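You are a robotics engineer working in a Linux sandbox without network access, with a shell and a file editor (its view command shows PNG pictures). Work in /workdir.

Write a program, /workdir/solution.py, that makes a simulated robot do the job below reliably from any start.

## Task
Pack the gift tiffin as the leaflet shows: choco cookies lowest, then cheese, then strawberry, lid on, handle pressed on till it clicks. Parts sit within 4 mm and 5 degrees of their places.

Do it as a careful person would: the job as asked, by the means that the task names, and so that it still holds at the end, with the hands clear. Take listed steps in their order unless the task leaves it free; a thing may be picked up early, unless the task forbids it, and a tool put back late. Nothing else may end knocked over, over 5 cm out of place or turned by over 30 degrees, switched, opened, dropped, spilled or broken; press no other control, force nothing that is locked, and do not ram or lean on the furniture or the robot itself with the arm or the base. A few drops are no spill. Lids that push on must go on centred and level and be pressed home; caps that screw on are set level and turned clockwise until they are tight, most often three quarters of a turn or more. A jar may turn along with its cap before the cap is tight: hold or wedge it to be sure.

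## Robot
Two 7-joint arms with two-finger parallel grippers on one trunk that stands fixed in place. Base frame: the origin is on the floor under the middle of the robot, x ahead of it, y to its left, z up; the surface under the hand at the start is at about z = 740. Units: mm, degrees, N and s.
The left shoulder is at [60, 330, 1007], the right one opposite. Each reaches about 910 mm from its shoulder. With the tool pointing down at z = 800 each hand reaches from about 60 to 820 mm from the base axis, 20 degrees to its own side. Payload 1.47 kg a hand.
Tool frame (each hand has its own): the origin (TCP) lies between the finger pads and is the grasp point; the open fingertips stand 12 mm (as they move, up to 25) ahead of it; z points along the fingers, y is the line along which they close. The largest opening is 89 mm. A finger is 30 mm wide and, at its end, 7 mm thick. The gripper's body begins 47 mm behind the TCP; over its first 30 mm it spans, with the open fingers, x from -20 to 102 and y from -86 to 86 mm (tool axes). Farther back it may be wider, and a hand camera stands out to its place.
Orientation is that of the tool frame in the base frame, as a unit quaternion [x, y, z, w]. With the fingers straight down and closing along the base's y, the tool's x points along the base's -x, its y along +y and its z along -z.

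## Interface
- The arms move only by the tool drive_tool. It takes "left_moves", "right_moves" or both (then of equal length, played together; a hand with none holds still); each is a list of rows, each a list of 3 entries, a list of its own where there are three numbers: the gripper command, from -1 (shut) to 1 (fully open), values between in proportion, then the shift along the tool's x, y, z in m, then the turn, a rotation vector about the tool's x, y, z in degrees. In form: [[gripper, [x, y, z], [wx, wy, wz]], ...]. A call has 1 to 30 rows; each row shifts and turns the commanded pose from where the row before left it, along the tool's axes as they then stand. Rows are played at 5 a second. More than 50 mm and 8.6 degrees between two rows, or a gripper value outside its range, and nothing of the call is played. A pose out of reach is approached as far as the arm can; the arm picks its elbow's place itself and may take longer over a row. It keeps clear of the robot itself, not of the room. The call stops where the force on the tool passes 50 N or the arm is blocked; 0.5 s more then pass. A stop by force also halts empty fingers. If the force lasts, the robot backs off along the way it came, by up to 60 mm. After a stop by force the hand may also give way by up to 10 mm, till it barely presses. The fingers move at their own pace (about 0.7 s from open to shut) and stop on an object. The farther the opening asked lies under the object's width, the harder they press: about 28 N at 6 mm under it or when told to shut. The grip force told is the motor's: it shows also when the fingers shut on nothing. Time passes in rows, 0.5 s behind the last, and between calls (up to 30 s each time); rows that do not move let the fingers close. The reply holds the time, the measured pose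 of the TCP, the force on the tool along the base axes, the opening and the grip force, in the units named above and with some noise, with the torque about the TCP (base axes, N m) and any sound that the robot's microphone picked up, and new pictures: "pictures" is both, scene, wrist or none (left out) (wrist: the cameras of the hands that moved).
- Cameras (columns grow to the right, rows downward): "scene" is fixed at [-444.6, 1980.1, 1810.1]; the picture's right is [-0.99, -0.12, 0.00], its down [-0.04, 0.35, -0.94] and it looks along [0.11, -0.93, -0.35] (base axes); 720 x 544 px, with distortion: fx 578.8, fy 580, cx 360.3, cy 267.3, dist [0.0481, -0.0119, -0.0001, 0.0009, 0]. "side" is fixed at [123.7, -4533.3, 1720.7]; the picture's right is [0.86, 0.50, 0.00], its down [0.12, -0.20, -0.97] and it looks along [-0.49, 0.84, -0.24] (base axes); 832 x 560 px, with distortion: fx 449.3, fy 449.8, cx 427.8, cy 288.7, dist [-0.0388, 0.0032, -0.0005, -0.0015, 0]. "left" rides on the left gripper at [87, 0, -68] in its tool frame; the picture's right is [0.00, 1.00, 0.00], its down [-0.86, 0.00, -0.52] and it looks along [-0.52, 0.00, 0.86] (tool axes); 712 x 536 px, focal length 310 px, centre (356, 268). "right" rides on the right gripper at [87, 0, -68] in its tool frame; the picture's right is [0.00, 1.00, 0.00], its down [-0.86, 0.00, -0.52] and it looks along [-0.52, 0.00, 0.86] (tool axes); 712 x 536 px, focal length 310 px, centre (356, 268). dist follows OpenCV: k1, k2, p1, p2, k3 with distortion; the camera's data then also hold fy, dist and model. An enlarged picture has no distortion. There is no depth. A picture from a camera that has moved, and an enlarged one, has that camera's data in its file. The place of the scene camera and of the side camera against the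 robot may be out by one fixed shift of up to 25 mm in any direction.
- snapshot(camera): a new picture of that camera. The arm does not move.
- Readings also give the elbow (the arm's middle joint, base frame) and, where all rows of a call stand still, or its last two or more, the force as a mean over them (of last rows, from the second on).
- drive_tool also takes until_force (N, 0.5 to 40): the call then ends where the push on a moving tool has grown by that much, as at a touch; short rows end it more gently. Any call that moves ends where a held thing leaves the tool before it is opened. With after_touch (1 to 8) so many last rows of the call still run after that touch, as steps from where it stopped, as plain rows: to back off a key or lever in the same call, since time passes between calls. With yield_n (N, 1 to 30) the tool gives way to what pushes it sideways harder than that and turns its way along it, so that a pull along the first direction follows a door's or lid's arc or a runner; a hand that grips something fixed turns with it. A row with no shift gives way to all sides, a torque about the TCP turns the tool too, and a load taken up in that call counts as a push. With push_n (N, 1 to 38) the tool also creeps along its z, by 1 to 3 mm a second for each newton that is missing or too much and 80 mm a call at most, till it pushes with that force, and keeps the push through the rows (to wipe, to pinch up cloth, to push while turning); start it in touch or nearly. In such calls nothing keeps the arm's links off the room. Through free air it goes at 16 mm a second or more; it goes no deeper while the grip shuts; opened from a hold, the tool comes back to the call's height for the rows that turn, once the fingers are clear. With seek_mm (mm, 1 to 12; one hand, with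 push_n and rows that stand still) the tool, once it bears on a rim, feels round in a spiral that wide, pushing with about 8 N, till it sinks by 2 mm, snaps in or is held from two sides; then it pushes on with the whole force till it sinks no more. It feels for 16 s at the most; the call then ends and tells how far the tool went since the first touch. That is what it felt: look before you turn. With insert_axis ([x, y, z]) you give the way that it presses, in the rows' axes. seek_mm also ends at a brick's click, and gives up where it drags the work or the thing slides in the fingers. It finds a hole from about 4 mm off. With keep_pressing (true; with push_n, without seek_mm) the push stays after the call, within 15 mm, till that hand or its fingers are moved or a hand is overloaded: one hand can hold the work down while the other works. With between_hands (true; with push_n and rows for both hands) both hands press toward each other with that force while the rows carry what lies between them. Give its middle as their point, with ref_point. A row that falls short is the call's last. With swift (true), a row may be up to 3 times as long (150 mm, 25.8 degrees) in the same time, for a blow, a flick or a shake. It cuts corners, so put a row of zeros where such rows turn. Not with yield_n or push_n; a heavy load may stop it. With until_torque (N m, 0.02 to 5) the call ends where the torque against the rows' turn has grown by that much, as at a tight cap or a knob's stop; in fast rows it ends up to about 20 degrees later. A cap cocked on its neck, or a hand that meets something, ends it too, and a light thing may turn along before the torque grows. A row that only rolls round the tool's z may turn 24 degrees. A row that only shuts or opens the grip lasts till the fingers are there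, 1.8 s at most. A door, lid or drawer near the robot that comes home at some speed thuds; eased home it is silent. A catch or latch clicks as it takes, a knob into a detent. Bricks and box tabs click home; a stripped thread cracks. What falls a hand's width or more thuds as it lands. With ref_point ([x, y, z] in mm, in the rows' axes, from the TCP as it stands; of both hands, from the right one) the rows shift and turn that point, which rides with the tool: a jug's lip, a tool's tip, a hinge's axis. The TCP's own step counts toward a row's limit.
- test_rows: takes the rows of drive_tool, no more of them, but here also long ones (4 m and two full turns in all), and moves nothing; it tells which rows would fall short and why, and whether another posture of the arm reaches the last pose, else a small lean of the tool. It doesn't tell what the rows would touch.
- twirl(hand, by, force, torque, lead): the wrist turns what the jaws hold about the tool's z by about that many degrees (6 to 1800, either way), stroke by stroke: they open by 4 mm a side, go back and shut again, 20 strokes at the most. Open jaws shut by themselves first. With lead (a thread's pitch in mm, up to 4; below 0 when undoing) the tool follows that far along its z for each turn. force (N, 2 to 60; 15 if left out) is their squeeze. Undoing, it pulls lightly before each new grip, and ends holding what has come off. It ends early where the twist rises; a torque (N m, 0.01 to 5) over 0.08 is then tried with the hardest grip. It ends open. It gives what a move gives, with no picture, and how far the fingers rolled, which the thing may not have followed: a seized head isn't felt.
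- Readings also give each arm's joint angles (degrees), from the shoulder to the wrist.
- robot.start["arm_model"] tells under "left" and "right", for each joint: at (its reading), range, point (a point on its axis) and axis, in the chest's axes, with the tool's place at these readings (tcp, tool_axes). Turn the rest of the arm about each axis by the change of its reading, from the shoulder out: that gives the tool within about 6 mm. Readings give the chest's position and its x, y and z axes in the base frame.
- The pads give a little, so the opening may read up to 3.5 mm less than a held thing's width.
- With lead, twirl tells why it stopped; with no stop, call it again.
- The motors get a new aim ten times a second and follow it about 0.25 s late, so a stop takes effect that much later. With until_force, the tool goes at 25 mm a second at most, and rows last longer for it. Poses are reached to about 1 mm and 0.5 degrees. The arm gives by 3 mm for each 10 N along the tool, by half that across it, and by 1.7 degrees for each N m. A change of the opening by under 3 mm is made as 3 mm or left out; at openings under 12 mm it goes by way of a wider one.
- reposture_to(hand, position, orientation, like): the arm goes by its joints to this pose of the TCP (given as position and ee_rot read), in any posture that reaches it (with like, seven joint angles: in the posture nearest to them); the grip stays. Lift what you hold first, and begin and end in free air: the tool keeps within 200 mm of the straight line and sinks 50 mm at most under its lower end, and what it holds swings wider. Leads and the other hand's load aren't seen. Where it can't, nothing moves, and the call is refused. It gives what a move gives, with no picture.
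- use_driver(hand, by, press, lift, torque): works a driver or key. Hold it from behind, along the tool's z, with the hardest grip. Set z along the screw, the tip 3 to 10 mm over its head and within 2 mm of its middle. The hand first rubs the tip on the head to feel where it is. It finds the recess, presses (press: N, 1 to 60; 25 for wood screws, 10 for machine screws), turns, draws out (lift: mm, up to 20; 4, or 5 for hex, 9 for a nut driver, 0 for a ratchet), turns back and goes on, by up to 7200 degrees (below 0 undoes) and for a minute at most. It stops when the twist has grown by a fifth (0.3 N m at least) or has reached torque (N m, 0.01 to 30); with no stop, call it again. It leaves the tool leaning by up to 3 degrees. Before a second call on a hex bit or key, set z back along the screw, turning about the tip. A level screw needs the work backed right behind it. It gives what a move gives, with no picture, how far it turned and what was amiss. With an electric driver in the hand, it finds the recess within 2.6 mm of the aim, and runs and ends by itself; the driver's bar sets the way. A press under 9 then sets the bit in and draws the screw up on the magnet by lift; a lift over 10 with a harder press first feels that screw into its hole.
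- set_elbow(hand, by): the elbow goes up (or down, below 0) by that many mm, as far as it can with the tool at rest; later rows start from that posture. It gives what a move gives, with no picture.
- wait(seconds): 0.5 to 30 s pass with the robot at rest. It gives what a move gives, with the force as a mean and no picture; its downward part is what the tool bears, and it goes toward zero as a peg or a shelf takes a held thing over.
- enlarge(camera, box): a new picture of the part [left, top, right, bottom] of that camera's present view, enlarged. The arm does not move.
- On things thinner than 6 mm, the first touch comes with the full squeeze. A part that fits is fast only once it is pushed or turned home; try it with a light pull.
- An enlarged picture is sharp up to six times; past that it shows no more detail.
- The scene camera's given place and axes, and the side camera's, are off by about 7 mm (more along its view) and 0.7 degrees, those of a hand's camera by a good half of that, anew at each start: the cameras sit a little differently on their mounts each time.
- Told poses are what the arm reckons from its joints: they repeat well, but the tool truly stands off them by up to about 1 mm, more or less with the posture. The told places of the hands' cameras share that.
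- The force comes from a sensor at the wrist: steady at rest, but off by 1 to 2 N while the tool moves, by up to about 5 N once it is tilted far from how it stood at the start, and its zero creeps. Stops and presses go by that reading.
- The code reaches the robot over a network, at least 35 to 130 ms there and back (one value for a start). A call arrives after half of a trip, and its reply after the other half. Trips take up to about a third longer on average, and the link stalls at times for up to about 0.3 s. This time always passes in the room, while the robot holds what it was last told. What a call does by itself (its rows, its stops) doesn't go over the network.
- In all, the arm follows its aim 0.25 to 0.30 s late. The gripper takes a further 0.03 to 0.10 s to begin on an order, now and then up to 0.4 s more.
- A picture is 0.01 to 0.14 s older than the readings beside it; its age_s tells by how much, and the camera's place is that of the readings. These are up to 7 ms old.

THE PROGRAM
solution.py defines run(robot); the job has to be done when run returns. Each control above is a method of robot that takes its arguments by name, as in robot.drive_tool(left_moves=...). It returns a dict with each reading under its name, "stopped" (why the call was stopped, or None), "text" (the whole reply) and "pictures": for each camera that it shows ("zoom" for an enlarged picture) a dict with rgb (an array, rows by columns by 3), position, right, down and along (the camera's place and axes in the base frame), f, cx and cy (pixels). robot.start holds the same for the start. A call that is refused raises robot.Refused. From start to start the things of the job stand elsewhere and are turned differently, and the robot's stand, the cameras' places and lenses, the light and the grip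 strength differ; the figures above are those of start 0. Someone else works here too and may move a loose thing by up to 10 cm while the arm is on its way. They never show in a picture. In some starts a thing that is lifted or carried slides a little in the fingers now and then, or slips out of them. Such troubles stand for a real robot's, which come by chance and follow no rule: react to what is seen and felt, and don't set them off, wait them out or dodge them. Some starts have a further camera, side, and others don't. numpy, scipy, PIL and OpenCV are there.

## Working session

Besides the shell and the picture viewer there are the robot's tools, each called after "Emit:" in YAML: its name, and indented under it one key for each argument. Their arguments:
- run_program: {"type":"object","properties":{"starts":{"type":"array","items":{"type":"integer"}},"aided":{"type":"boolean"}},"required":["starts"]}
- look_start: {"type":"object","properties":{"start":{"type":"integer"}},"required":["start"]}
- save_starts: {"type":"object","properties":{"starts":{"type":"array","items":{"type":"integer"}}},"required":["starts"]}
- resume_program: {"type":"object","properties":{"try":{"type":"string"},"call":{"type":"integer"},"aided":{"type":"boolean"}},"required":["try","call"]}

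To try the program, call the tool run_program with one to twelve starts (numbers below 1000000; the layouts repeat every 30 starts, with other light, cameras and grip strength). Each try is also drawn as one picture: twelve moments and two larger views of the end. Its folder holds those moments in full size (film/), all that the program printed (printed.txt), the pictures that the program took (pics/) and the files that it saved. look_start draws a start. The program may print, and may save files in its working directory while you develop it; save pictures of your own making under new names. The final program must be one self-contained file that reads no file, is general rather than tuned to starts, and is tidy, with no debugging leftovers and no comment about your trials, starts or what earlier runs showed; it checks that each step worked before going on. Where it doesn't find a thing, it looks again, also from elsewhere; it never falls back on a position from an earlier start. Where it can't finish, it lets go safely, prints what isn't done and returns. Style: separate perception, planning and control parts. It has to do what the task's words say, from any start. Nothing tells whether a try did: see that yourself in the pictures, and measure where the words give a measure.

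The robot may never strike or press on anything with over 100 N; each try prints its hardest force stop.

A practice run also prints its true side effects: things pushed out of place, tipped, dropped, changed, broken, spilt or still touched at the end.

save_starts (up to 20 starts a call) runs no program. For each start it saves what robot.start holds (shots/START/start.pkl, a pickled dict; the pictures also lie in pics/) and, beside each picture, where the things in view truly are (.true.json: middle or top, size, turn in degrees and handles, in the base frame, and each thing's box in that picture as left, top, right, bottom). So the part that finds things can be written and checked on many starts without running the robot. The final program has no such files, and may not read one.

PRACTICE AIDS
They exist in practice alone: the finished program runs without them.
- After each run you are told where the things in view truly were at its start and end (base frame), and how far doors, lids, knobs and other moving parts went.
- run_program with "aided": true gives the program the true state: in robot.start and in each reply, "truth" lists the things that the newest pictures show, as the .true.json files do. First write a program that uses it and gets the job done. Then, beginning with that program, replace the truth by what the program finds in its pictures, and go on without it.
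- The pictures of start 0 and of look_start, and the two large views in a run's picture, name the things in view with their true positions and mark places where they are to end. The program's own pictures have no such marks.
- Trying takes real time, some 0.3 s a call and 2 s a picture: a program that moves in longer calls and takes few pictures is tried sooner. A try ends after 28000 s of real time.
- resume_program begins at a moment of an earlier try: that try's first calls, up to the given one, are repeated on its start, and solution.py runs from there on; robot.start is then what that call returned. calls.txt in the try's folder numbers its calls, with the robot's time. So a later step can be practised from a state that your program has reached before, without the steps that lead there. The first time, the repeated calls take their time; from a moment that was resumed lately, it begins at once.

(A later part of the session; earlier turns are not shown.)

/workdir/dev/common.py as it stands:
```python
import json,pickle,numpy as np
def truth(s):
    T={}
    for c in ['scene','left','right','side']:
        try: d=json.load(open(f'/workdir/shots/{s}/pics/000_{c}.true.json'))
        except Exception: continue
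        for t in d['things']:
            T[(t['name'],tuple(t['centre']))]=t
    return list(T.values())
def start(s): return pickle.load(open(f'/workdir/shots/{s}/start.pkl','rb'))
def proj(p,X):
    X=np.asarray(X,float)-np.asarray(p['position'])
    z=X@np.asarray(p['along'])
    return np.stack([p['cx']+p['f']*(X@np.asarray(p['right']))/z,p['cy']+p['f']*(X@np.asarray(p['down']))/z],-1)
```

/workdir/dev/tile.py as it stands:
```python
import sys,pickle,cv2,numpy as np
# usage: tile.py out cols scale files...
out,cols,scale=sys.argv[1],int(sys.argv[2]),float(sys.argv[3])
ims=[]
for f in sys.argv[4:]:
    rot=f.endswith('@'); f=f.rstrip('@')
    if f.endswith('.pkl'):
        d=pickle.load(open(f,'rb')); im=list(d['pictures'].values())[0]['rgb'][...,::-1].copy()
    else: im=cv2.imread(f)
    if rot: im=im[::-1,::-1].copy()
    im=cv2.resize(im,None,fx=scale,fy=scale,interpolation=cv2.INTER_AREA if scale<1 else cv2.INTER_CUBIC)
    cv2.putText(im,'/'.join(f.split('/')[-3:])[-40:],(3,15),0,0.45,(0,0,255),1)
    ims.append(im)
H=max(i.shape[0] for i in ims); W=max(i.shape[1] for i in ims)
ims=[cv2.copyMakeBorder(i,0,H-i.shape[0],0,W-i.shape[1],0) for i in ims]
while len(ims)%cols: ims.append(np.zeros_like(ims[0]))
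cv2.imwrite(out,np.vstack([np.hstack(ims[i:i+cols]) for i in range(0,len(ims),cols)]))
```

Emit:
run_program:
  starts: [0]
  aided: true

```text
start 0: the program ran to its end; ended at 179 s after 129 calls; force stops 1, the hardest at 50 N; side effects: none; picture: runs/006_start0/film.png
truly, at the start (base frame, mm): tiffin carrier frame middle [353.0, 150.0, 820.0], turned -178.0 degrees; enamel tin middle [490.0, 246.0, 762.0], turned 93.0 degrees; choco cookie stack middle [374.0, -258.0, 754.0], turned -168.0 degrees; enamel tin middle [558.0, 488.0, 762.0], turned 46.0 degrees; cheese cookie stack middle [367.0, -171.0, 754.0], turned 161.0 degrees; enamel tin middle [337.0, 336.0, 762.0], turned 41.0 degrees; strawberry cookie stack middle [561.0, -25.0, 754.0], turned -60.0 degrees; enamel lid middle [500.0, 93.0, 756.0], turned -177.0 degrees; carrying handle middle [508.0, -225.0, 756.0], turned -173.0 degrees; handle rest middle [541.0, -181.0, 752.0], turned -106.0 degrees; tiffin leaflet middle [759.0, 240.0, 873.0], turned -90.0 degrees
truly, at the end (base frame, mm): tiffin carrier frame middle [352.0, 149.0, 820.0], turned -177.0 degrees; enamel tin middle [460.0, 519.0, 762.0], turned 25.0 degrees; choco cookie stack middle [288.0, -223.0, 754.0], turned -166.0 degrees; enamel tin middle [559.0, 486.0, 762.0], turned 47.0 degrees; cheese cookie stack middle [352.0, 149.0, 759.0], turned -159.0 degrees; enamel tin middle [353.0, 149.0, 795.0], turned 3.0 degrees; strawberry cookie stack middle [353.0, 150.0, 794.0], turned -21.0 degrees; enamel lid middle [353.0, 149.0, 828.0], turned -176.0 degrees; carrying handle middle [508.0, -225.0, 756.0], turned -173.0 degrees; tiffin leaflet middle [759.0, 240.0, 873.0], turned -90.0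 degrees
, -52.1, 119.3, 39.2, 45.3, -88.6]
width left 0 -> 20.8 28.3 F [-0.1, -0.8, 0.1] t 164.3
    TRUE enamel lid [498.0, 93.0, 757.0] -177.0 0 [740.0, 773.0]
move left [500.  93. 970.] err [-0.6  0.9 -0.2] [ 0.08 -0.08  0.16] None t 166.1 F [0.0, -0.8, -0.5] w 20.8 [95.8, 16.9, -74.1, 109.4, 17.5, 66.9, -74.6]
move left [353. 150. 970.] err [ 0.3 -0.7  0.2] [-0.41 -0.24  0.  ] None t 167.7 F [-0.3, -1.0, -0.8] w 20.8 [154.2, 39.2, -132.1, 138.8, 29.8, 72.1, -85.0]
move left [353. 150. 970.] err [-0.3  0.5  0. ] [0.24 0.41 0.  ] None t 168.5 F [0.1, -0.7, -0.5] w 20.8 [153.7, 38.9, -131.7, 138.3, 29.3, 72.8, -84.8]
    TRUE enamel lid [352.0, 152.0, 942.0] -177.0 0 [925.0, 959.0]
move left [353. 150. 890.] err [ 0.9  0.  -0.2] [-0.24 -0.08  0.16] None t 172.5 F [0.2, -0.5, -0.3] w 20.8 [151.8, 33.5, -122.6, 147.2, 33.8, 57.3, -85.4]
    TRUE enamel lid [353.0, 151.0, 862.0] -177.0 0 [845.0, 878.0]
time: 175.2
left_position: [355.3, 149.2, 863.9]
left_ee_rot: [0.708, -0.706, 0.009, -0.001]
left_wrist_force: [-5.9, 3.7, 19.3]
left_mean force: [-3.34, 1.63, 10.57]
left_moment: [-0.12, -0.2, -0.02]
left_grip_width: 20.8
left_gripper_force: 27.6
left_joint angles: [150.0, 30.6, -118.4, 149.6, 35.6, 50.8, -85.8]
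left_elbow: [-27.0, 226.2, 1272.1]
right_position: [349.9, -519.2, 1050.1]
right_ee_rot: [0.0, 1.0, 0.0, 0.0]
right_wrist_force: [0.0, 0.3, -0.3]
right_mean force: [0.02, 0.32, -0.34]
right_moment: [-0.05, 0.0, -0.01]
right_grip_width: 88.8
right_gripper_force: 0.1
right_joint angles: [52.7, -61.4, -51.0, 123.8, -44.1, 101.0, -168.5]
right_elbow: [-53.9, -546.8, 1175.8]
left joints allow a turn about the tool's z of: [100.0, -230.0]
chest position: [-0.5, -0.0, 1006.9]
chest axes: [[1.0, 0.0, 0.0004], [0.0, 1.0, 0.0], [-0.0004, 0.0, 1.0]]
stops so far: 1, the hardest at 50 N
width left 45 -> 44.0 0.0 F [-2.7, -0.7, 5.6] t 177.1
move left [ 353.  150. 1020.] err [  1.6  -0.1 -10.1] [0.65 1.13 0.  ] None t 178.6 F [0.0, -0.7, 0.1] w 45.6 [152.3, 39.0, -133.8, 131.9, 27.1, 79.9, -84.4]
    TRUE enamel tin [460.0, 519.0, 762.0] 25.0 0 [740.0, 785.0]
    TRUE choco cookie stack [288.0, -223.0, 754.0] -166.0 0 [740.0, 768.0]
    TRUE enamel tin [559.0, 486.0, 762.0] 47.0 0 [740.0, 785.0]
    TRUE cheese cookie stack [352.0, 149.0, 759.0] -159.0 0 [745.0, 773.0]
    TRUE enamel tin [353.0, 149.0, 795.0] 3.0 0 [773.0, 818.0]
    TRUE strawberry cookie stack [353.0, 150.0, 794.0] -21.0 0 [780.0, 808.0]
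    TRUE enamel lid [353.0, 149.0, 828.0] -176.0 0 [812.0, 845.0]
```

```bash
cd /workdir; cat $(ls -d runs/* | tail -1)/printed.txt | sed 's/ \[[-0-9., ]*\]$//' | cut -c1-190
```

```text
move right [ 350. -520. 1050.] err [0.  0.9 0.2] [0.   0.   0.11] None t 2.5 F [0.0, -0.3, -0.2] w 88.8
move left [ 450.  250. 1000.] err [0.5 0.7 0.3] [0.   0.   0.26] None t 4.7 F [0.1, 0.0, 0.0] w 88.8
move left [ 450.  250. 1000.] err [-0.5 -0.9 -0.7] [ 0.06 -0.1   0.  ] None t 5.6 F [0.0, -0.1, 0.1] w 88.8
move left [ 450.  250. 1000.] err [0.4 0.4 0.7] [0. 0. 0.] None t 6.4 F [0.0, -0.1, 0.1] w 88.8
move left [ 450.  250. 1000.] err [-0.6 -0.8 -0.7] [ 0.06 -0.1   0.  ] None t 7.3 F [0.1, 0.0, -0.1] w 88.8
[449.5, 249.3, 999.4]
[449.5, 249.3, 999.3]
[449.5, 249.3, 999.4]
move left [447.4 243.8 980. ] err [-0.3  0.6 -0.1] [ 0.07  0.25 -0.25] None t 11.5 F [-0.5, -0.2, 0.0] w 88.8
width left 30 -> 29.6 0.1 F [-0.2, 0.0, -0.1] t 12.8
move left [447.4 243.8 830. ] err [ 0.4 -0.5  0.5] [-0.16 -0.   -0.25] None t 14.2 F [-0.2, -0.2, 0.2] w 29.6
move left [447.4 243.8 785. ] err [ 0.2 -0.1 -0.3] [0.08 0.08 0.24] None t 15.2 F [-0.1, -0.1, -0.3] w 29.6
width left 0 -> 5.1 26.4 F [-0.2, -0.1, -0.3] t 16.7
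    TRUE enamel tin [491.0, 246.0, 763.0] 92.0 0
    TRUE enamel tin [558.0, 488.0, 762.0] 46.0 0
    TRUE enamel tin [337.0, 336.0, 762.0] 41.0 0
move left [447.4 243.8 970. ] err [-1.   0.5  0.7] [-0.07 -0.25  0.08] None t 18.4 F [-0.4, -0.3, -0.6] w 5.1
    TRUE enamel tin [490.0, 247.0, 949.0] 92.0 0
    TRUE enamel tin [558.0, 488.0, 762.0] 46.0 0
    TRUE enamel tin [337.0, 336.0, 762.0] 41.0 0
move left [351.5 192.7 970. ] err [ 0.3  0.2 -0.2] [ 0.   -0.11  0.06] None t 21.6 F [-0.1, -0.2, -1.0] w 5.1
move left [351.5 192.7 920. ] err [-0.4  0.3  0. ] [ 0.12 -0.11 -0.28] None t 22.6 F [-0.1, -0.3, -1.3] w 5.1
move left [351.5 192.7 920. ] err [-0.  -0.9 -0.3] [0.11 0.46 0.18] None t 23.5 F [-0.1, -0.2, -1.0] w 5.1
    TRUE tiffin carrier frame [353.0, 150.0, 820.0] -178.0 0
    TRUE enamel tin [353.0, 149.0, 897.0] 1.0 0
    TRUE enamel tin [558.0, 488.0, 762.0] 46.0 0
    TRUE enamel tin [337.0, 336.0, 762.0] 41.0 0
move left [351.5 192.7 785. ] err [ 0.7 -0.2  4.6] [-0.11 -0.12 -0.17] stopped in row 3 (left hand): the force on the tool changed by as much as was asked; the commanded pose now lies on the
    TRUE tiffin carrier frame [354.0, 149.0, 821.0] -179.0 0
    TRUE enamel tin [353.0, 149.0, 768.0] 1.0 0
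    TRUE enamel tin [558.0, 488.0, 762.0] 46.0 0
    TRUE enamel tin [337.0, 336.0, 762.0] 41.0 0
width left 20 -> 20.0 0.0 F [-0.1, -0.2, -0.2] t 30.9
move left [351.5 192.7 980. ] err [-0.3 -0.2  0.4] [-0.11 -0.12  0.18] None t 32.6 F [0.0, -0.4, -0.4] w 20.0
    TRUE tiffin carrier frame [354.0, 149.0, 821.0] -179.0 0
    TRUE enamel tin [353.0, 149.0, 767.0] 1.0 0
    TRUE enamel tin [558.0, 488.0, 762.0] 46.0 0
    TRUE enamel tin [337.0, 336.0, 762.0] 41.0 0
width left 75 -> 74.9 0.1 F [0.0, -0.2, -0.3] t 33.9
move left [ 374. -258.  950.] err [0.3 0.4 1. ] [ 0.   -0.11 -0.11] None t 36.8 F [0.2, 0.0, 0.5] w 74.9
move left [ 374. -258.  820.] err [-1.1  0.1 -0.1] [-0.11 -0.11 -0.11] None t 38.2 F [0.1, -0.3, -0.4] w 74.9
move left [ 374.  -258.   771.5] err [ 0.5 -0.2  0.1] [-0.11 -0.23 -0.11] None t 39.2 F [0.1, -0.3, -0.1] w 74.9
width left 56 -> 56.0 0.1 F [0.2, -0.3, -0.1] t 40.2
width left 53 -> 52.8 0.0 F [0.2, -0.2, -0.3] t 41.7
width left 50 -> 49.9 0.0 F [0.2, -0.3, -0.2] t 42.5
    TRUE choco cookie stack [288.0, -223.0, 754.0] -166.0 0
move left [ 374. -258.  960.] err [-1.2 -0.7  0.1] [ 0.11 -0.23  0.23] None t 44.3 F [-0.1, -0.2, -0.5] w 49.9
    TRUE choco cookie stack [288.0, -223.0, 754.0] -166.0 0
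move left [353. 150. 960.] err [0.8 0.4 0. ] [-0.18  0.18  0.03] None t 47.2 F [0.3, 0.2, -0.4] w 49.9
move left [353. 150. 960.] err [-0.1 -0.8  0.8] [ 0.18  0.18 -0.08] None t 48.1 F [0.1, -0.2, -0.2] w 49.9
move left [353. 150. 760.] err [ 0.6 -0.3 14.4] [ 0.07 -0.22  0.07] stopped in row 5 (left hand): the force on the tool changed by as much as was asked; the commanded pose now lies on the ro
    TRUE tiffin carrier frame [354.0, 149.0, 821.0] -179.0 0
    TRUE choco cookie stack [288.0, -223.0, 754.0] -166.0 0
width left 58 -> 57.3 0.0 F [-0.2, -0.1, 0.1] t 57.7
    TRUE tiffin carrier frame [354.0, 149.0, 821.0] -179.0 0
    TRUE choco cookie stack [288.0, -223.0, 754.0] -166.0 0
move left [353. 150. 980.] err [ 0.1  0.9 -0.1] [-0.07 -0.15  0.07] None t 59.5 F [0.4, -0.5, -1.1] w 57.3
    TRUE tiffin carrier frame [353.0, 150.0, 821.0] -179.0 0
    TRUE enamel tin [353.0, 150.0, 970.0] 1.0 0
    TRUE choco cookie stack [288.0, -223.0, 754.0] -166.0 0
    TRUE enamel tin [558.0, 488.0, 762.0] 46.0 0
    TRUE enamel tin [337.0, 336.0, 762.0] 41.0 0
move left [527.3 517.7 980. ] err [ 0.6 -1.1  0.5] [-0.09  0.21 -0.1 ] None t 62.2 F [0.6, -0.5, -0.6] w 57.3
width left 30 -> 29.6 0.1 F [0.2, -0.3, -0.1] t 63.5
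move left [527.3 517.7 830. ] err [ 0.4 -0.3 -0.1] [ 0.17  0.2  -0.2 ] None t 65.0 F [0.4, -0.1, -0.2] w 29.6
move left [527.3 517.7 785. ] err [ 0.9 -0.7 25.1] [0.23 0.35 0.05] stopped in row 1 (left hand): the force on the tool passed its limit at 50 N (the readings are from after the stop); the c
width left 0 -> 0.0 22.3 F [-0.1, -0.6, 3.1] t 67.7
    TRUE enamel tin [460.0, 519.0, 762.0] 25.0 0
    TRUE enamel tin [559.0, 486.0, 762.0] 47.0 0
    TRUE enamel tin [337.0, 336.0, 762.0] 41.0 0
move left [527.3 517.7 970. ] err [  0.3   1.1 -78.8] [ 0.15 -0.06  0.01] stopped in row 3 (left hand): the held thing left the tool; the commanded pose is now the measured one t 68.9 F [0.0
    TRUE enamel tin [460.0, 519.0, 762.0] 25.0 0
    TRUE enamel tin [559.0, 486.0, 762.0] 47.0 0
    TRUE enamel tin [337.0, 336.0, 762.0] 41.0 0
move left [351.5 192.7 970. ] err [-0.5  0.2 -0.1] [ 0.11  0.23 -0.05] None t 71.6 F [0.3, -0.1, -0.2] w 0.0
move left [351.5 192.7 920. ] err [0.4 0.  0.3] [ 0.12 -0.23 -0.05] None t 72.7 F [0.2, -0.1, 0.0] w 0.0
move left [351.5 192.7 920. ] err [ 0.3  0.3 -0.8] [-0.35  0.22 -0.05] None t 73.5 F [0.4, 0.4, -0.2] w 0.0
    TRUE tiffin carrier frame [353.0, 150.0, 821.0] -179.0 0
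    TRUE enamel tin [460.0, 519.0, 762.0] 25.0 0
    TRUE enamel tin [559.0, 486.0, 762.0] 47.0 0
    TRUE enamel tin [337.0, 336.0, 762.0] 41.0 0
move left [351.5 192.7 785. ] err [ 0.6 -0.2  0.8] [ 0.23 -0.23  0.06] None t 79.6 F [0.3, -0.2, -0.3] w 0.0
    TRUE tiffin carrier frame [353.0, 150.0, 821.0] -179.0 0
    TRUE enamel tin [460.0, 519.0, 762.0] 25.0 0
    TRUE enamel tin [559.0, 486.0, 762.0] 47.0 0
    TRUE enamel tin [337.0, 336.0, 762.0] 41.0 0
width left 20 -> 20.0 0.1 F [0.3, -0.3, -0.2] t 81.0
move left [351.5 192.7 980. ] err [0.2 0.5 0. ] [ 0.   -0.11 -0.05] None t 82.7 F [-0.3, -0.5, -0.1] w 20.0
    TRUE tiffin carrier frame [353.0, 150.0, 821.0] -179.0 0
    TRUE enamel tin [460.0, 519.0, 762.0] 25.0 0
    TRUE enamel tin [559.0, 486.0, 762.0] 47.0 0
    TRUE enamel tin [337.0, 336.0, 762.0] 41.0 0
width left 75 -> 74.9 0.0 F [0.2, -0.1, -0.2] t 84.1
move left [ 367. -171.  950.] err [ 0.4 -0.1 -0.1] [0.23 0.   0.11] None t 86.6 F [0.3, -0.2, -0.3] w 74.9
move left [ 367. -171.  820.] err [ 0.9 -0.4  0.1] [-0.23 -0.11  0.23] None t 88.0 F [0.2, -0.6, -0.1] w 74.9
move left [ 367.  -171.   771.5] err [-0.4 -0.4  0.6] [-0.23 -0.11 -0.34] None t 89.3 F [0.3, -0.3, 0.0] w 74.9
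width left 56 -> 55.7 0.1 F [0.2, -0.4, 0.0] t 90.3
width left 53 -> 53.6 2.0 F [0.3, -0.3, 0.0] t 91.8
width left 50 -> 53.6 11.4 F [0.2, -0.3, 0.4] t 92.8
    TRUE cheese cookie stack [367.0, -171.0, 754.0] 162.0 0
move left [ 367. -171.  960.] err [ 0.7 -0.2 -0.1] [0.23 0.23 0.11] None t 94.6 F [0.1, 0.0, -0.3] w 53.6
    TRUE cheese cookie stack [369.0, -171.0, 942.0] 162.0 0
move left [353. 150. 960.] err [-1.1 -0.1 -0.9] [-0.11 -0.04  0.03] None t 96.9 F [0.0, -0.6, -0.5] w 53.6
move left [353. 150. 960.] err [0.8 0.3 0. ] [-0.18 -0.18  0.07] None t 97.8 F [0.0, -0.4, -0.6] w 53.6
move left [353. 150. 760.] err [-0.9  0.3 17.7] [-0.    0.36 -0.19] stopped in row 5 (left hand): the force on the tool changed by as much as was asked; the commanded pose now lies on the ro
    TRUE tiffin carrier frame [353.0, 150.0, 821.0] -179.0 0
    TRUE cheese cookie stack [352.0, 150.0, 761.0] -160.0 0
width left 58 -> 58.4 0.2 F [0.1, -0.4, -0.1] t 107.2
    TRUE tiffin carrier frame [353.0, 150.0, 821.0] -179.0 0
    TRUE cheese cookie stack [352.0, 150.0, 759.0] -160.0 0
move left [353. 150. 980.] err [-1.1  0.   0.4] [ 0.11 -0.33  0.07] None t 109.0 F [0.1, -0.6, -0.2] w 58.4
    TRUE tiffin carrier frame [353.0, 150.0, 821.0] -179.0 0
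    TRUE enamel tin [460.0, 519.0, 762.0] 25.0 0
    TRUE enamel tin [559.0, 486.0, 762.0] 47.0 0
    TRUE cheese cookie stack [352.0, 150.0, 759.0] -160.0 0
    TRUE enamel tin [337.0, 336.0, 762.0] 41.0 0
move left [309.  368.2 980. ] err [ 0.6 -0.3  0.3] [-0.25  0.03 -0.04] None t 110.8 F [0.3, -0.5, 0.1] w 58.4
width left 30 -> 30.4 0.1 F [0.1, -0.4, -0.2] t 111.8
move left [309.  368.2 830. ] err [-0.3  0.4  0.2] [0.39 0.27 0.22] None t 113.3 F [-0.2, -0.3, -0.1] w 30.4
move left [309.  368.2 785. ] err [-0.4  0.2  0.2] [-0.11 -0.04  0.22] None t 114.3 F [0.2, -0.4, -0.3] w 30.4
width left 0 -> 5.1 26.8 F [0.2, -0.5, -0.1] t 115.8
    TRUE enamel tin [460.0, 519.0, 762.0] 25.0 0
    TRUE enamel tin [559.0, 486.0, 762.0] 47.0 0
    TRUE enamel tin [338.0, 335.0, 763.0] 42.0 0
move left [309.  368.2 970. ] err [0.5 0.4 0.6] [ 0.04 -0.11  0.11] None t 117.5 F [0.3, -0.4, -1.0] w 5.1
    TRUE enamel tin [460.0, 519.0, 762.0] 25.0 0
    TRUE enamel tin [559.0, 486.0, 762.0] 47.0 0
    TRUE enamel tin [338.0, 336.0, 948.0] 42.0 0
move left [351.5 192.7 970. ] err [-0.9 -0.2  0.1] [-0.57  0.1  -0.28] None t 119.3 F [0.3, -0.5, -0.9] w 5.1
move left [351.5 192.7 920. ] err [-0.1  1.1 -0.4] [ 0.46 -0.22 -0.17] None t 120.3 F [0.1, -0.3, -0.9] w 5.1
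move left [351.5 192.7 920. ] err [ 0.2 -0.9  0.7] [ 0.   -0.23  0.29] None t 121.2 F [0.1, -0.3, -1.1] w 5.1
    TRUE tiffin carrier frame [353.0, 150.0, 821.0] -179.0 0
    TRUE enamel tin [460.0, 519.0, 762.0] 25.0 0
    TRUE enamel tin [559.0, 486.0, 762.0] 47.0 0
    TRUE enamel tin [353.0, 148.0, 898.0] 3.0 0
move left [351.5 192.7 785. ] err [-1.3  0.2 32.6] [-0.35  0.22 -0.17] stopped in row 4 (left hand): the force on the tool changed by as much as was asked; the commanded pose now lies on the
    TRUE tiffin carrier frame [352.0, 149.0, 820.0] -178.0 0
    TRUE enamel tin [460.0, 519.0, 762.0] 25.0 0
    TRUE enamel tin [559.0, 486.0, 762.0] 47.0 0
    TRUE enamel tin [351.0, 149.0, 796.0] 2.0 1
width left 20 -> 20.0 0.0 F [0.0, -0.4, -0.1] t 127.5
move left [351.5 192.7 980. ] err [-1.2 -0.3 -0.5] [ 0.23 -0.23  0.06] None t 129.0 F [0.1, -0.6, -0.1] w 20.0
    TRUE tiffin carrier frame [352.0, 149.0, 820.0] -178.0 0
    TRUE enamel tin [460.0, 519.0, 762.0] 25.0 0
    TRUE enamel tin [559.0, 486.0, 762.0] 47.0 0
    TRUE enamel tin [351.0, 149.0, 795.0] 2.0 0
width left 75 -> 74.9 0.0 F [0.1, -0.6, 0.0] t 130.3
move left [561. -25. 950.] err [ 0.5  0.7 -0.9] [-0.11 -0.11  0.23] None t 133.2 F [0.2, -0.4, -0.1] w 74.9
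move left [561. -25. 820.] err [-0.8 -0.8  1. ] [-0.23  0.23 -0.34] None t 134.4 F [-0.2, -0.7, 0.4] w 74.9
move left [561.  -25.  771.5] err [0.6 0.3 0.8] [0.11 0.   0.34] None t 136.3 F [0.1, -0.4, 0.0] w 74.9
width left 56 -> 55.7 0.1 F [0.1, -0.4, 0.0] t 137.3
width left 53 -> 53.1 0.6 F [0.2, -0.5, 0.0] t 138.8
width left 50 -> 53.1 11.8 F [-0.6, 0.2, 2.3] t 139.8
    TRUE strawberry cookie stack [561.0, -24.0, 754.0] -60.0 0
move left [561. -25. 960.] err [-0.1 -1.1 -0.1] [ 0.23  0.34 -0.23] None t 141.6 F [0.3, -0.7, -0.5] w 53.1
    TRUE strawberry cookie stack [560.0, -26.0, 941.0] -60.0 0
move left [353. 150. 960.] err [ 0.3 -0.4 -1.5] [ 0.18 -0.18  0.17] None t 143.8 F [0.0, -0.6, -0.2] w 53.1
move left [353. 150. 960.] err [-0.1 -0.6  0.4] [-0.03 -0.25  0.17] None t 144.7 F [0.0, -0.6, -0.4] w 53.1
move left [353. 150. 760.] err [-0.6  0.4 50.9] [-0.51  0.07 -0.19] stopped in row 4 (left hand): the force on the tool changed by as much as was asked; the commanded pose now lies on the ro
    TRUE tiffin carrier frame [352.0, 149.0, 820.0] -178.0 0
    TRUE strawberry cookie stack [352.0, 150.0, 794.0] -22.0 0
width left 58 -> 57.3 0.0 F [0.2, -0.8, 0.0] t 152.8
    TRUE tiffin carrier frame [352.0, 149.0, 820.0] -178.0 0
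    TRUE strawberry cookie stack [352.0, 150.0, 794.0] -22.0 0
move left [353. 150. 980.] err [ 0.  -1.2  0.1] [ 0.15 -0.07  0.07] None t 154.3 F [-0.2, -0.7, -0.3] w 57.9
    TRUE tiffin carrier frame [352.0, 149.0, 820.0] -177.0 0
    TRUE enamel tin [460.0, 519.0, 762.0] 25.0 0
    TRUE enamel tin [559.0, 486.0, 762.0] 47.0 0
    TRUE enamel tin [352.0, 149.0, 795.0] 4.0 0
    TRUE strawberry cookie stack [352.0, 150.0, 794.0] -21.0 0
width left 45 -> 45.1 0.1 F [-0.2, -0.7, -0.2] t 155.5
move left [500.  93. 980.] err [-0.8 -0.9 -0.5] [0.32 0.16 0.16] None t 158.3 F [0.0, -0.7, 0.1] w 45.1
move left [500.  93. 820.] err [ 1.2 -0.3 -0.1] [-0.08 -0.24 -0.4 ] None t 160.6 F [-0.1, -0.8, 0.1] w 45.1
move left [500.  93. 784.] err [-0.8 -0.4 -0.2] [-0.16  0.32  0.16] None t 162.9 F [0.3, -0.6, 0.3] w 45.1
width left 0 -> 20.8 28.3 F [-0.1, -0.8, 0.1] t 164.3
    TRUE enamel lid [498.0, 93.0, 757.0] -177.0 0
move left [500.  93. 970.] err [-0.6  0.9 -0.2] [ 0.08 -0.08  0.16] None t 166.1 F [0.0, -0.8, -0.5] w 20.8
move left [353. 150. 970.] err [ 0.3 -0.7  0.2] [-0.41 -0.24  0.  ] None t 167.7 F [-0.3, -1.0, -0.8] w 20.8
move left [353. 150. 970.] err [-0.3  0.5  0. ] [0.24 0.41 0.  ] None t 168.5 F [0.1, -0.7, -0.5] w 20.8
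    TRUE enamel lid [352.0, 152.0, 942.0] -177.0 0
move left [353. 150. 890.] err [ 0.9  0.  -0.2] [-0.24 -0.08  0.16] None t 172.5 F [0.2, -0.5, -0.3] w 20.8
    TRUE enamel lid [353.0, 151.0, 862.0] -177.0 0
time: 175.2
left_position:
left_ee_rot:
left_wrist_force:
left_mean force:
left_moment:
left_grip_width: 20.8
left_gripper_force: 27.6
left_joint angles:
left_elbow:
right_position:
right_ee_rot:
right_wrist_force:
right_mean force:
right_moment:
right_grip_width: 88.8
right_gripper_force: 0.1
right_joint angles:
right_elbow:
left joints allow a turn about the tool's z of:
chest position:
chest axes: [[1.0, 0.0, 0.0004], [0.0, 1.0, 0.0], [-0.0004, 0.0, 1.0]]
stops so far: 1, the hardest at 50 N
width left 45 -> 44.0 0.0 F [-2.7, -0.7, 5.6] t 177.1
move left [ 353.  150. 1020.] err [  1.6  -0.1 -10.1] [0.65 1.13 0.  ] None t 178.6 F [0.0, -0.7, 0.1] w 45.6
    TRUE enamel tin [460.0, 519.0, 762.0] 25.0 0
    TRUE choco cookie stack [288.0, -223.0, 754.0] -166.0 0
    TRUE enamel tin [559.0, 486.0, 762.0] 47.0 0
    TRUE cheese cookie stack [352.0, 149.0, 759.0] -159.0 0
    TRUE enamel tin [353.0, 149.0, 795.0] 3.0 0
    TRUE strawberry cookie stack [353.0, 150.0, 794.0] -21.0 0
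    TRUE enamel lid [353.0, 149.0, 828.0] -176.0 0
```

```bash
cd /workdir && R=runs/006_start0; python3 dev/tile.py dev/a.png 3 0.72 $R/tin0_a.pkl $R/tin0_b.pkl $R/tin0_c.pkl $R/tin0_e.pkl $R/ck2_b.pkl $R/ck2_d.pkl $R/ck2_e.pkl $R/lid_b.pkl $R/lid_d.pkl; grep -o "stopped in.*" $R/printed.txt | cut -c1-330 | head -4
```

```text
stopped in row 3 (left hand): the force on the tool changed by as much as was asked; the commanded pose now lies on the row's line, as far along as the tool got t 29.8 F [0.3, -0.2, 0.3] w 5.1 [86.0, -13.5, -65.3, 158.0, -25.2, 30.0, -134.8]
stopped in row 5 (left hand): the force on the tool changed by as much as was asked; the commanded pose now lies on the row's line, as far along as the tool got t 56.5 F [-0.5, -0.1, 2.1] w 49.9 [95.8, 0.6, -64.0, 154.9, 1.0, 24.6, -110.9]
stopped in row 1 (left hand): the force on the tool passed its limit at 50 N (the readings are from after the stop); the commanded pose is now the measured one t 66.0 F [-0.3, -0.9, 3.2] w 29.6 [96.6, -45.7, -110.4, 116.0, -52.4, 58.3, -120.9]
stopped in row 3 (left hand): the held thing left the tool; the commanded pose is now the measured one t 68.9 F [0.0, -0.4, -0.2] w 0.0 [90.1, -40.6, -99.7, 113.1, -44.6, 66.5, -125.2]
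```

View /workdir/dev/a.png

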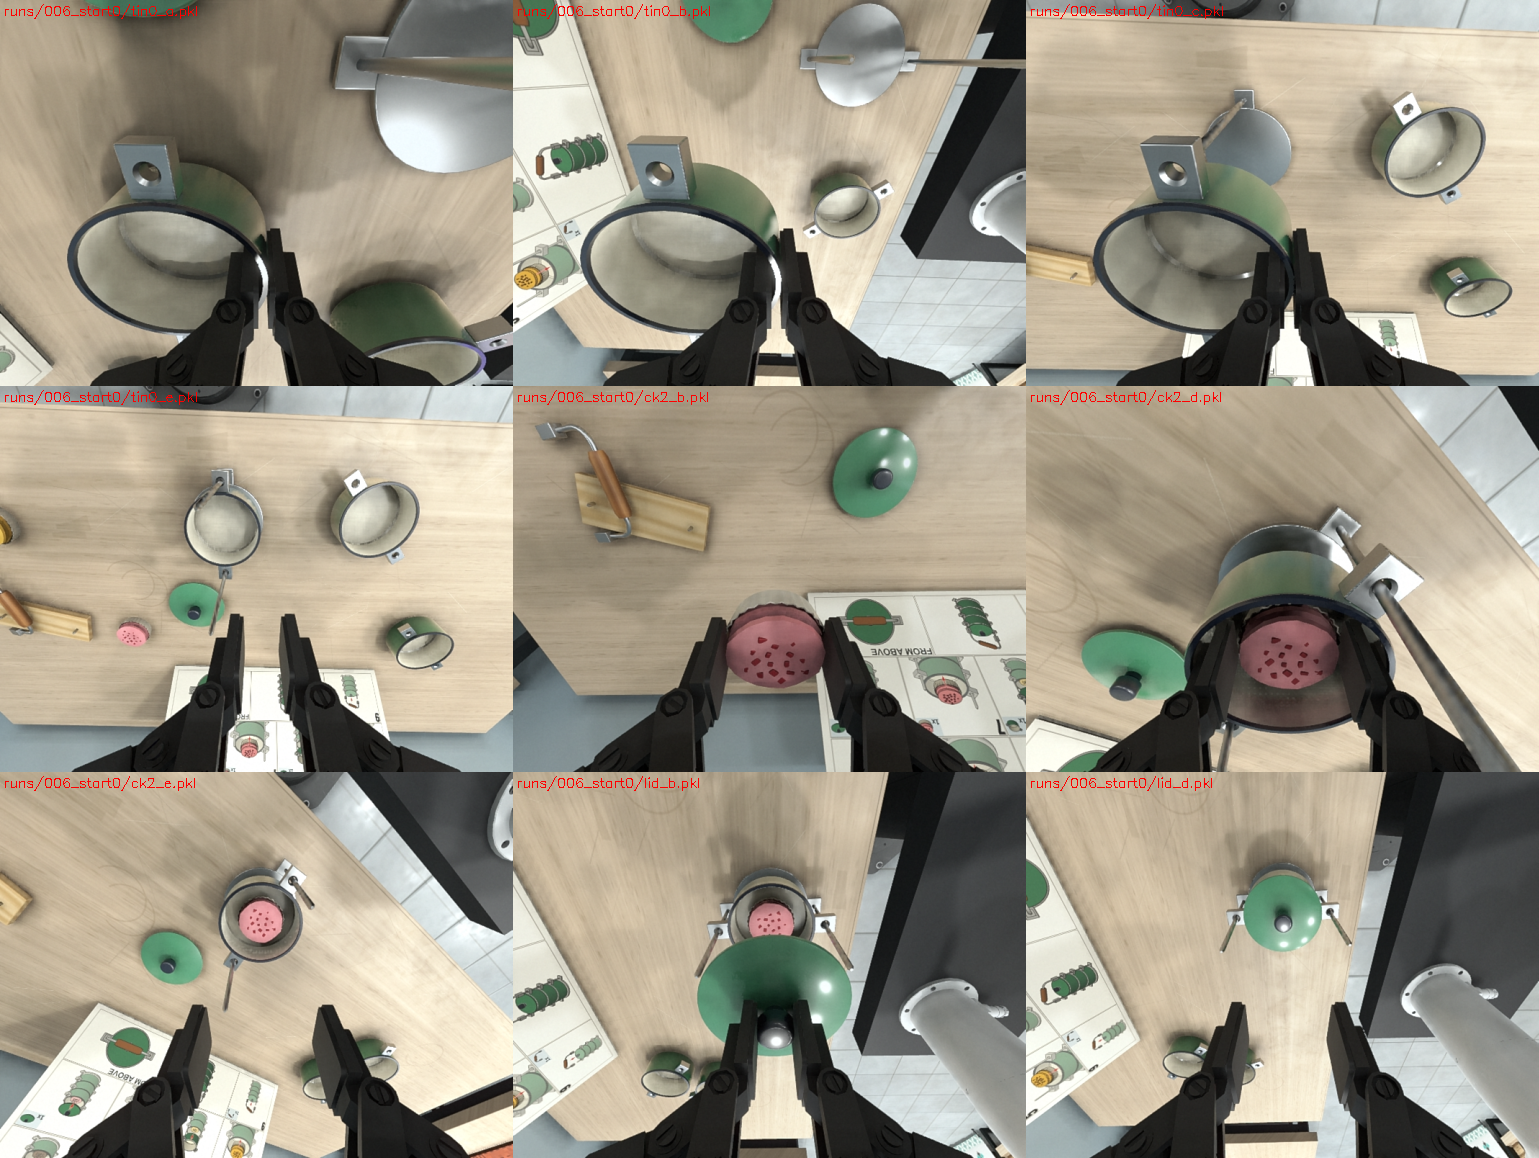

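```bash
cd /workdir && cat > dev/lay.py <<'EOF'
import sys; sys.path.insert(0,'/workdir/dev')
from common import *
import cv2
tiles=[]
for s in range(30):
    T=truth(s); line=f'{s:2d} '
    for t in T:
        c=np.array(t['centre'][:2]); n=t['name']
        if 'leaflet' in n or 'rest' in n: continue
        line+=f"{n.split()[-1 if 'cookie' not in n else 0][:3]} {np.linalg.norm(c-[60,330]):3.0f}"+(f"/{np.linalg.norm(c-[60,-330]):3.0f} " if 'handle' in n or 'frame' in n else ' ')
    print(line)
    st=start(s)
    X,Y=np.meshgrid(np.arange(950,100,-4.),np.arange(760,-520,-4.),indexing='ij')
    P=np.stack([X,Y,np.full_like(X,745)],-1)
    out=np.zeros(X.shape+(3,),np.uint8); best=np.full(X.shape,1e9)
    for c in ['left','right']:
        p=st['pictures'][c]; u=proj(p,P).astype(np.float32)
        im=cv2.remap(cv2.GaussianBlur(p['rgb'],(0,0),1),u[...,0],u[...,1],cv2.INTER_LINEAR)
        d=np.linalg.norm(P-p['position'],axis=-1); ok=(u[...,0]>0)&(u[...,0]<711)&(u[...,1]>0)&(u[...,1]<535)&(d<best)
        out[ok]=im[ok]; best[ok]=d[ok]
    for t in T:
        c=t['centre']; cv2.circle(out,(int((760-c[1])/4),int((950-c[0])/4)),2,(255,0,0),-1)
    cv2.putText(out,str(s),(3,15),0,0.5,(255,255,0),1)
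    tiles.append(out)
cv2.imwrite('/workdir/dev/a.png',np.vstack([np.hstack(tiles[i*5:i*5+5]) for i in range(6)])[...,::-1])
A=[(t['name'],*t['centre'][:2]) for s in range(30) for t in truth(s)]
for n in sorted({a[0] for a in A}):
    v=np.array([a[1:] for a in A if a[0]==n]); print(n,len(v),v.min(0),v.max(0))
EOF
python3 dev/lay.py
```

```text
 0 fra 344/562 tin 438 cho 667 tin 522 che 588 tin 277 str 614 lid 500 han 713/460 
 1 fra 377/781 tin 297 cho 538 tin 427 che 520 tin 244 str 662 lid 455 han 490/287 
 2 fra 332/539 tin 228 cho 556 tin 485 che 617 tin 513 str 428 lid 485 han 765/412 
 3 fra 442/625 tin 264 cho 388 tin 279 che 564 tin 484 str 480 lid 570 han 750/528 
 4 fra 543/932 tin 426 cho 534 tin 334 che 614 tin 478 str 480 lid 591 han 817/608 
 5 fra 409/676 tin 233 cho 268 tin 524 che 630 tin 352 str 332 lid 458 han 599/436 
 6 fra 484/610 tin 291 cho 384 tin 553 che 541 tin 433 str 462 lid 445 han 596/461 
 7 fra 503/516 tin 298 cho 488 tin 505 che 670 tin 392 str 585 lid 334 han 805/477 
 8 fra 500/778 tin 233 cho 469 tin 479 che 632 tin 372 str 278 lid 480 han 715/588 
 9 fra 421/590 tin 304 cho 272 tin 465 che 572 tin 443 str 383 lid 691 han 766/500 
10 fra 275/708 tin 253 cho 410 tin 409 che 455 tin 525 str 494 lid 321 han 466/727 
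11 fra 376/700 tin 305 cho 501 tin 467 che 291 tin 453 str 326 lid 436 han 528/394 
12 fra 440/705 tin 316 cho 325 tin 490 che 411 tin 540 str 499 lid 521 han 529/373 
13 fra 489/784 tin 264 cho 260 tin 477 che 358 tin 392 str 470 lid 354 han 601/471 
14 fra 398/561 tin 280 cho 316 tin 454 che 442 tin 424 str 548 lid 516 han 685/265 
15 fra 504/483 tin 370 cho 780 tin 526 che 684 tin 536 str 777 lid 645 han 833/664 
16 fra 502/752 tin 315 cho 336 tin 532 che 601 tin 463 str 448 lid 619 han 758/541 
17 fra 526/596 tin 332 cho 769 tin 518 che 503 tin 424 str 640 lid 599 han 733/327 
18 fra 454/722 tin 301 cho 507 tin 453 che 560 tin 607 str 284 lid 341 han 629/568 
19 fra 233/619 tin 308 cho 609 tin 445 che 348 tin 487 str 409 lid 426 han 524/540 
20 fra 444/744 tin 368 cho 609 tin 536 che 609 tin 510 str 571 lid 367 han 516/510 
21 fra 599/695 tin 444 cho 700 tin 421 che 609 tin 483 str 567 lid 756 han 417/425 
22 fra 539/615 tin 354 cho 543 tin 329 che 674 tin 547 str 744 lid 630 han 791/559 
23 fra 392/686 tin 422 cho 572 tin 619 che 432 tin 493 str 566 lid 565 han 521/519 
24 fra 517/585 tin 420 cho 766 tin 411 che 434 tin 626 str 679 lid 644 han 776/677 
25 fra 520/778 tin 414 cho 575 tin 572 che 446 tin 597 str 372 lid 568 han 798/670 
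26 fra 503/759 tin 471 cho 479 tin 337 che 700 tin 692 str 478 lid 562 han 718/659 
27 fra 501/569 tin 251 cho 519 tin 288 che 713 tin 409 str 369 lid 547 han 788/483 
28 fra 377/655 tin 251 cho 518 tin 443 che 308 tin 527 str 381 lid 550 han 500/399 
29 fra 516/642 tin 285 cho 668 tin 518 che 663 tin 582 str 387 lid 571 han 849/600 
carrying handle 30 [ 255. -326.] [709. 236.]
cheese cookie stack 30 [ 256. -335.] [579. 159.]
choco cookie stack 30 [ 225. -334.] [639. 257.]
enamel lid 30 [ 220. -335.] [664. 332.]
enamel tin 90 [247. 139.] [641. 762.]
handle rest 30 [ 351. -277.] [717. -50.]
strawberry cookie stack 30 [ 236. -344.] [630. 371.]
tiffin carrier frame 30 [279. -16.] [611. 434.]
tiffin leaflet 20 [657.  11.] [854. 384.]
```

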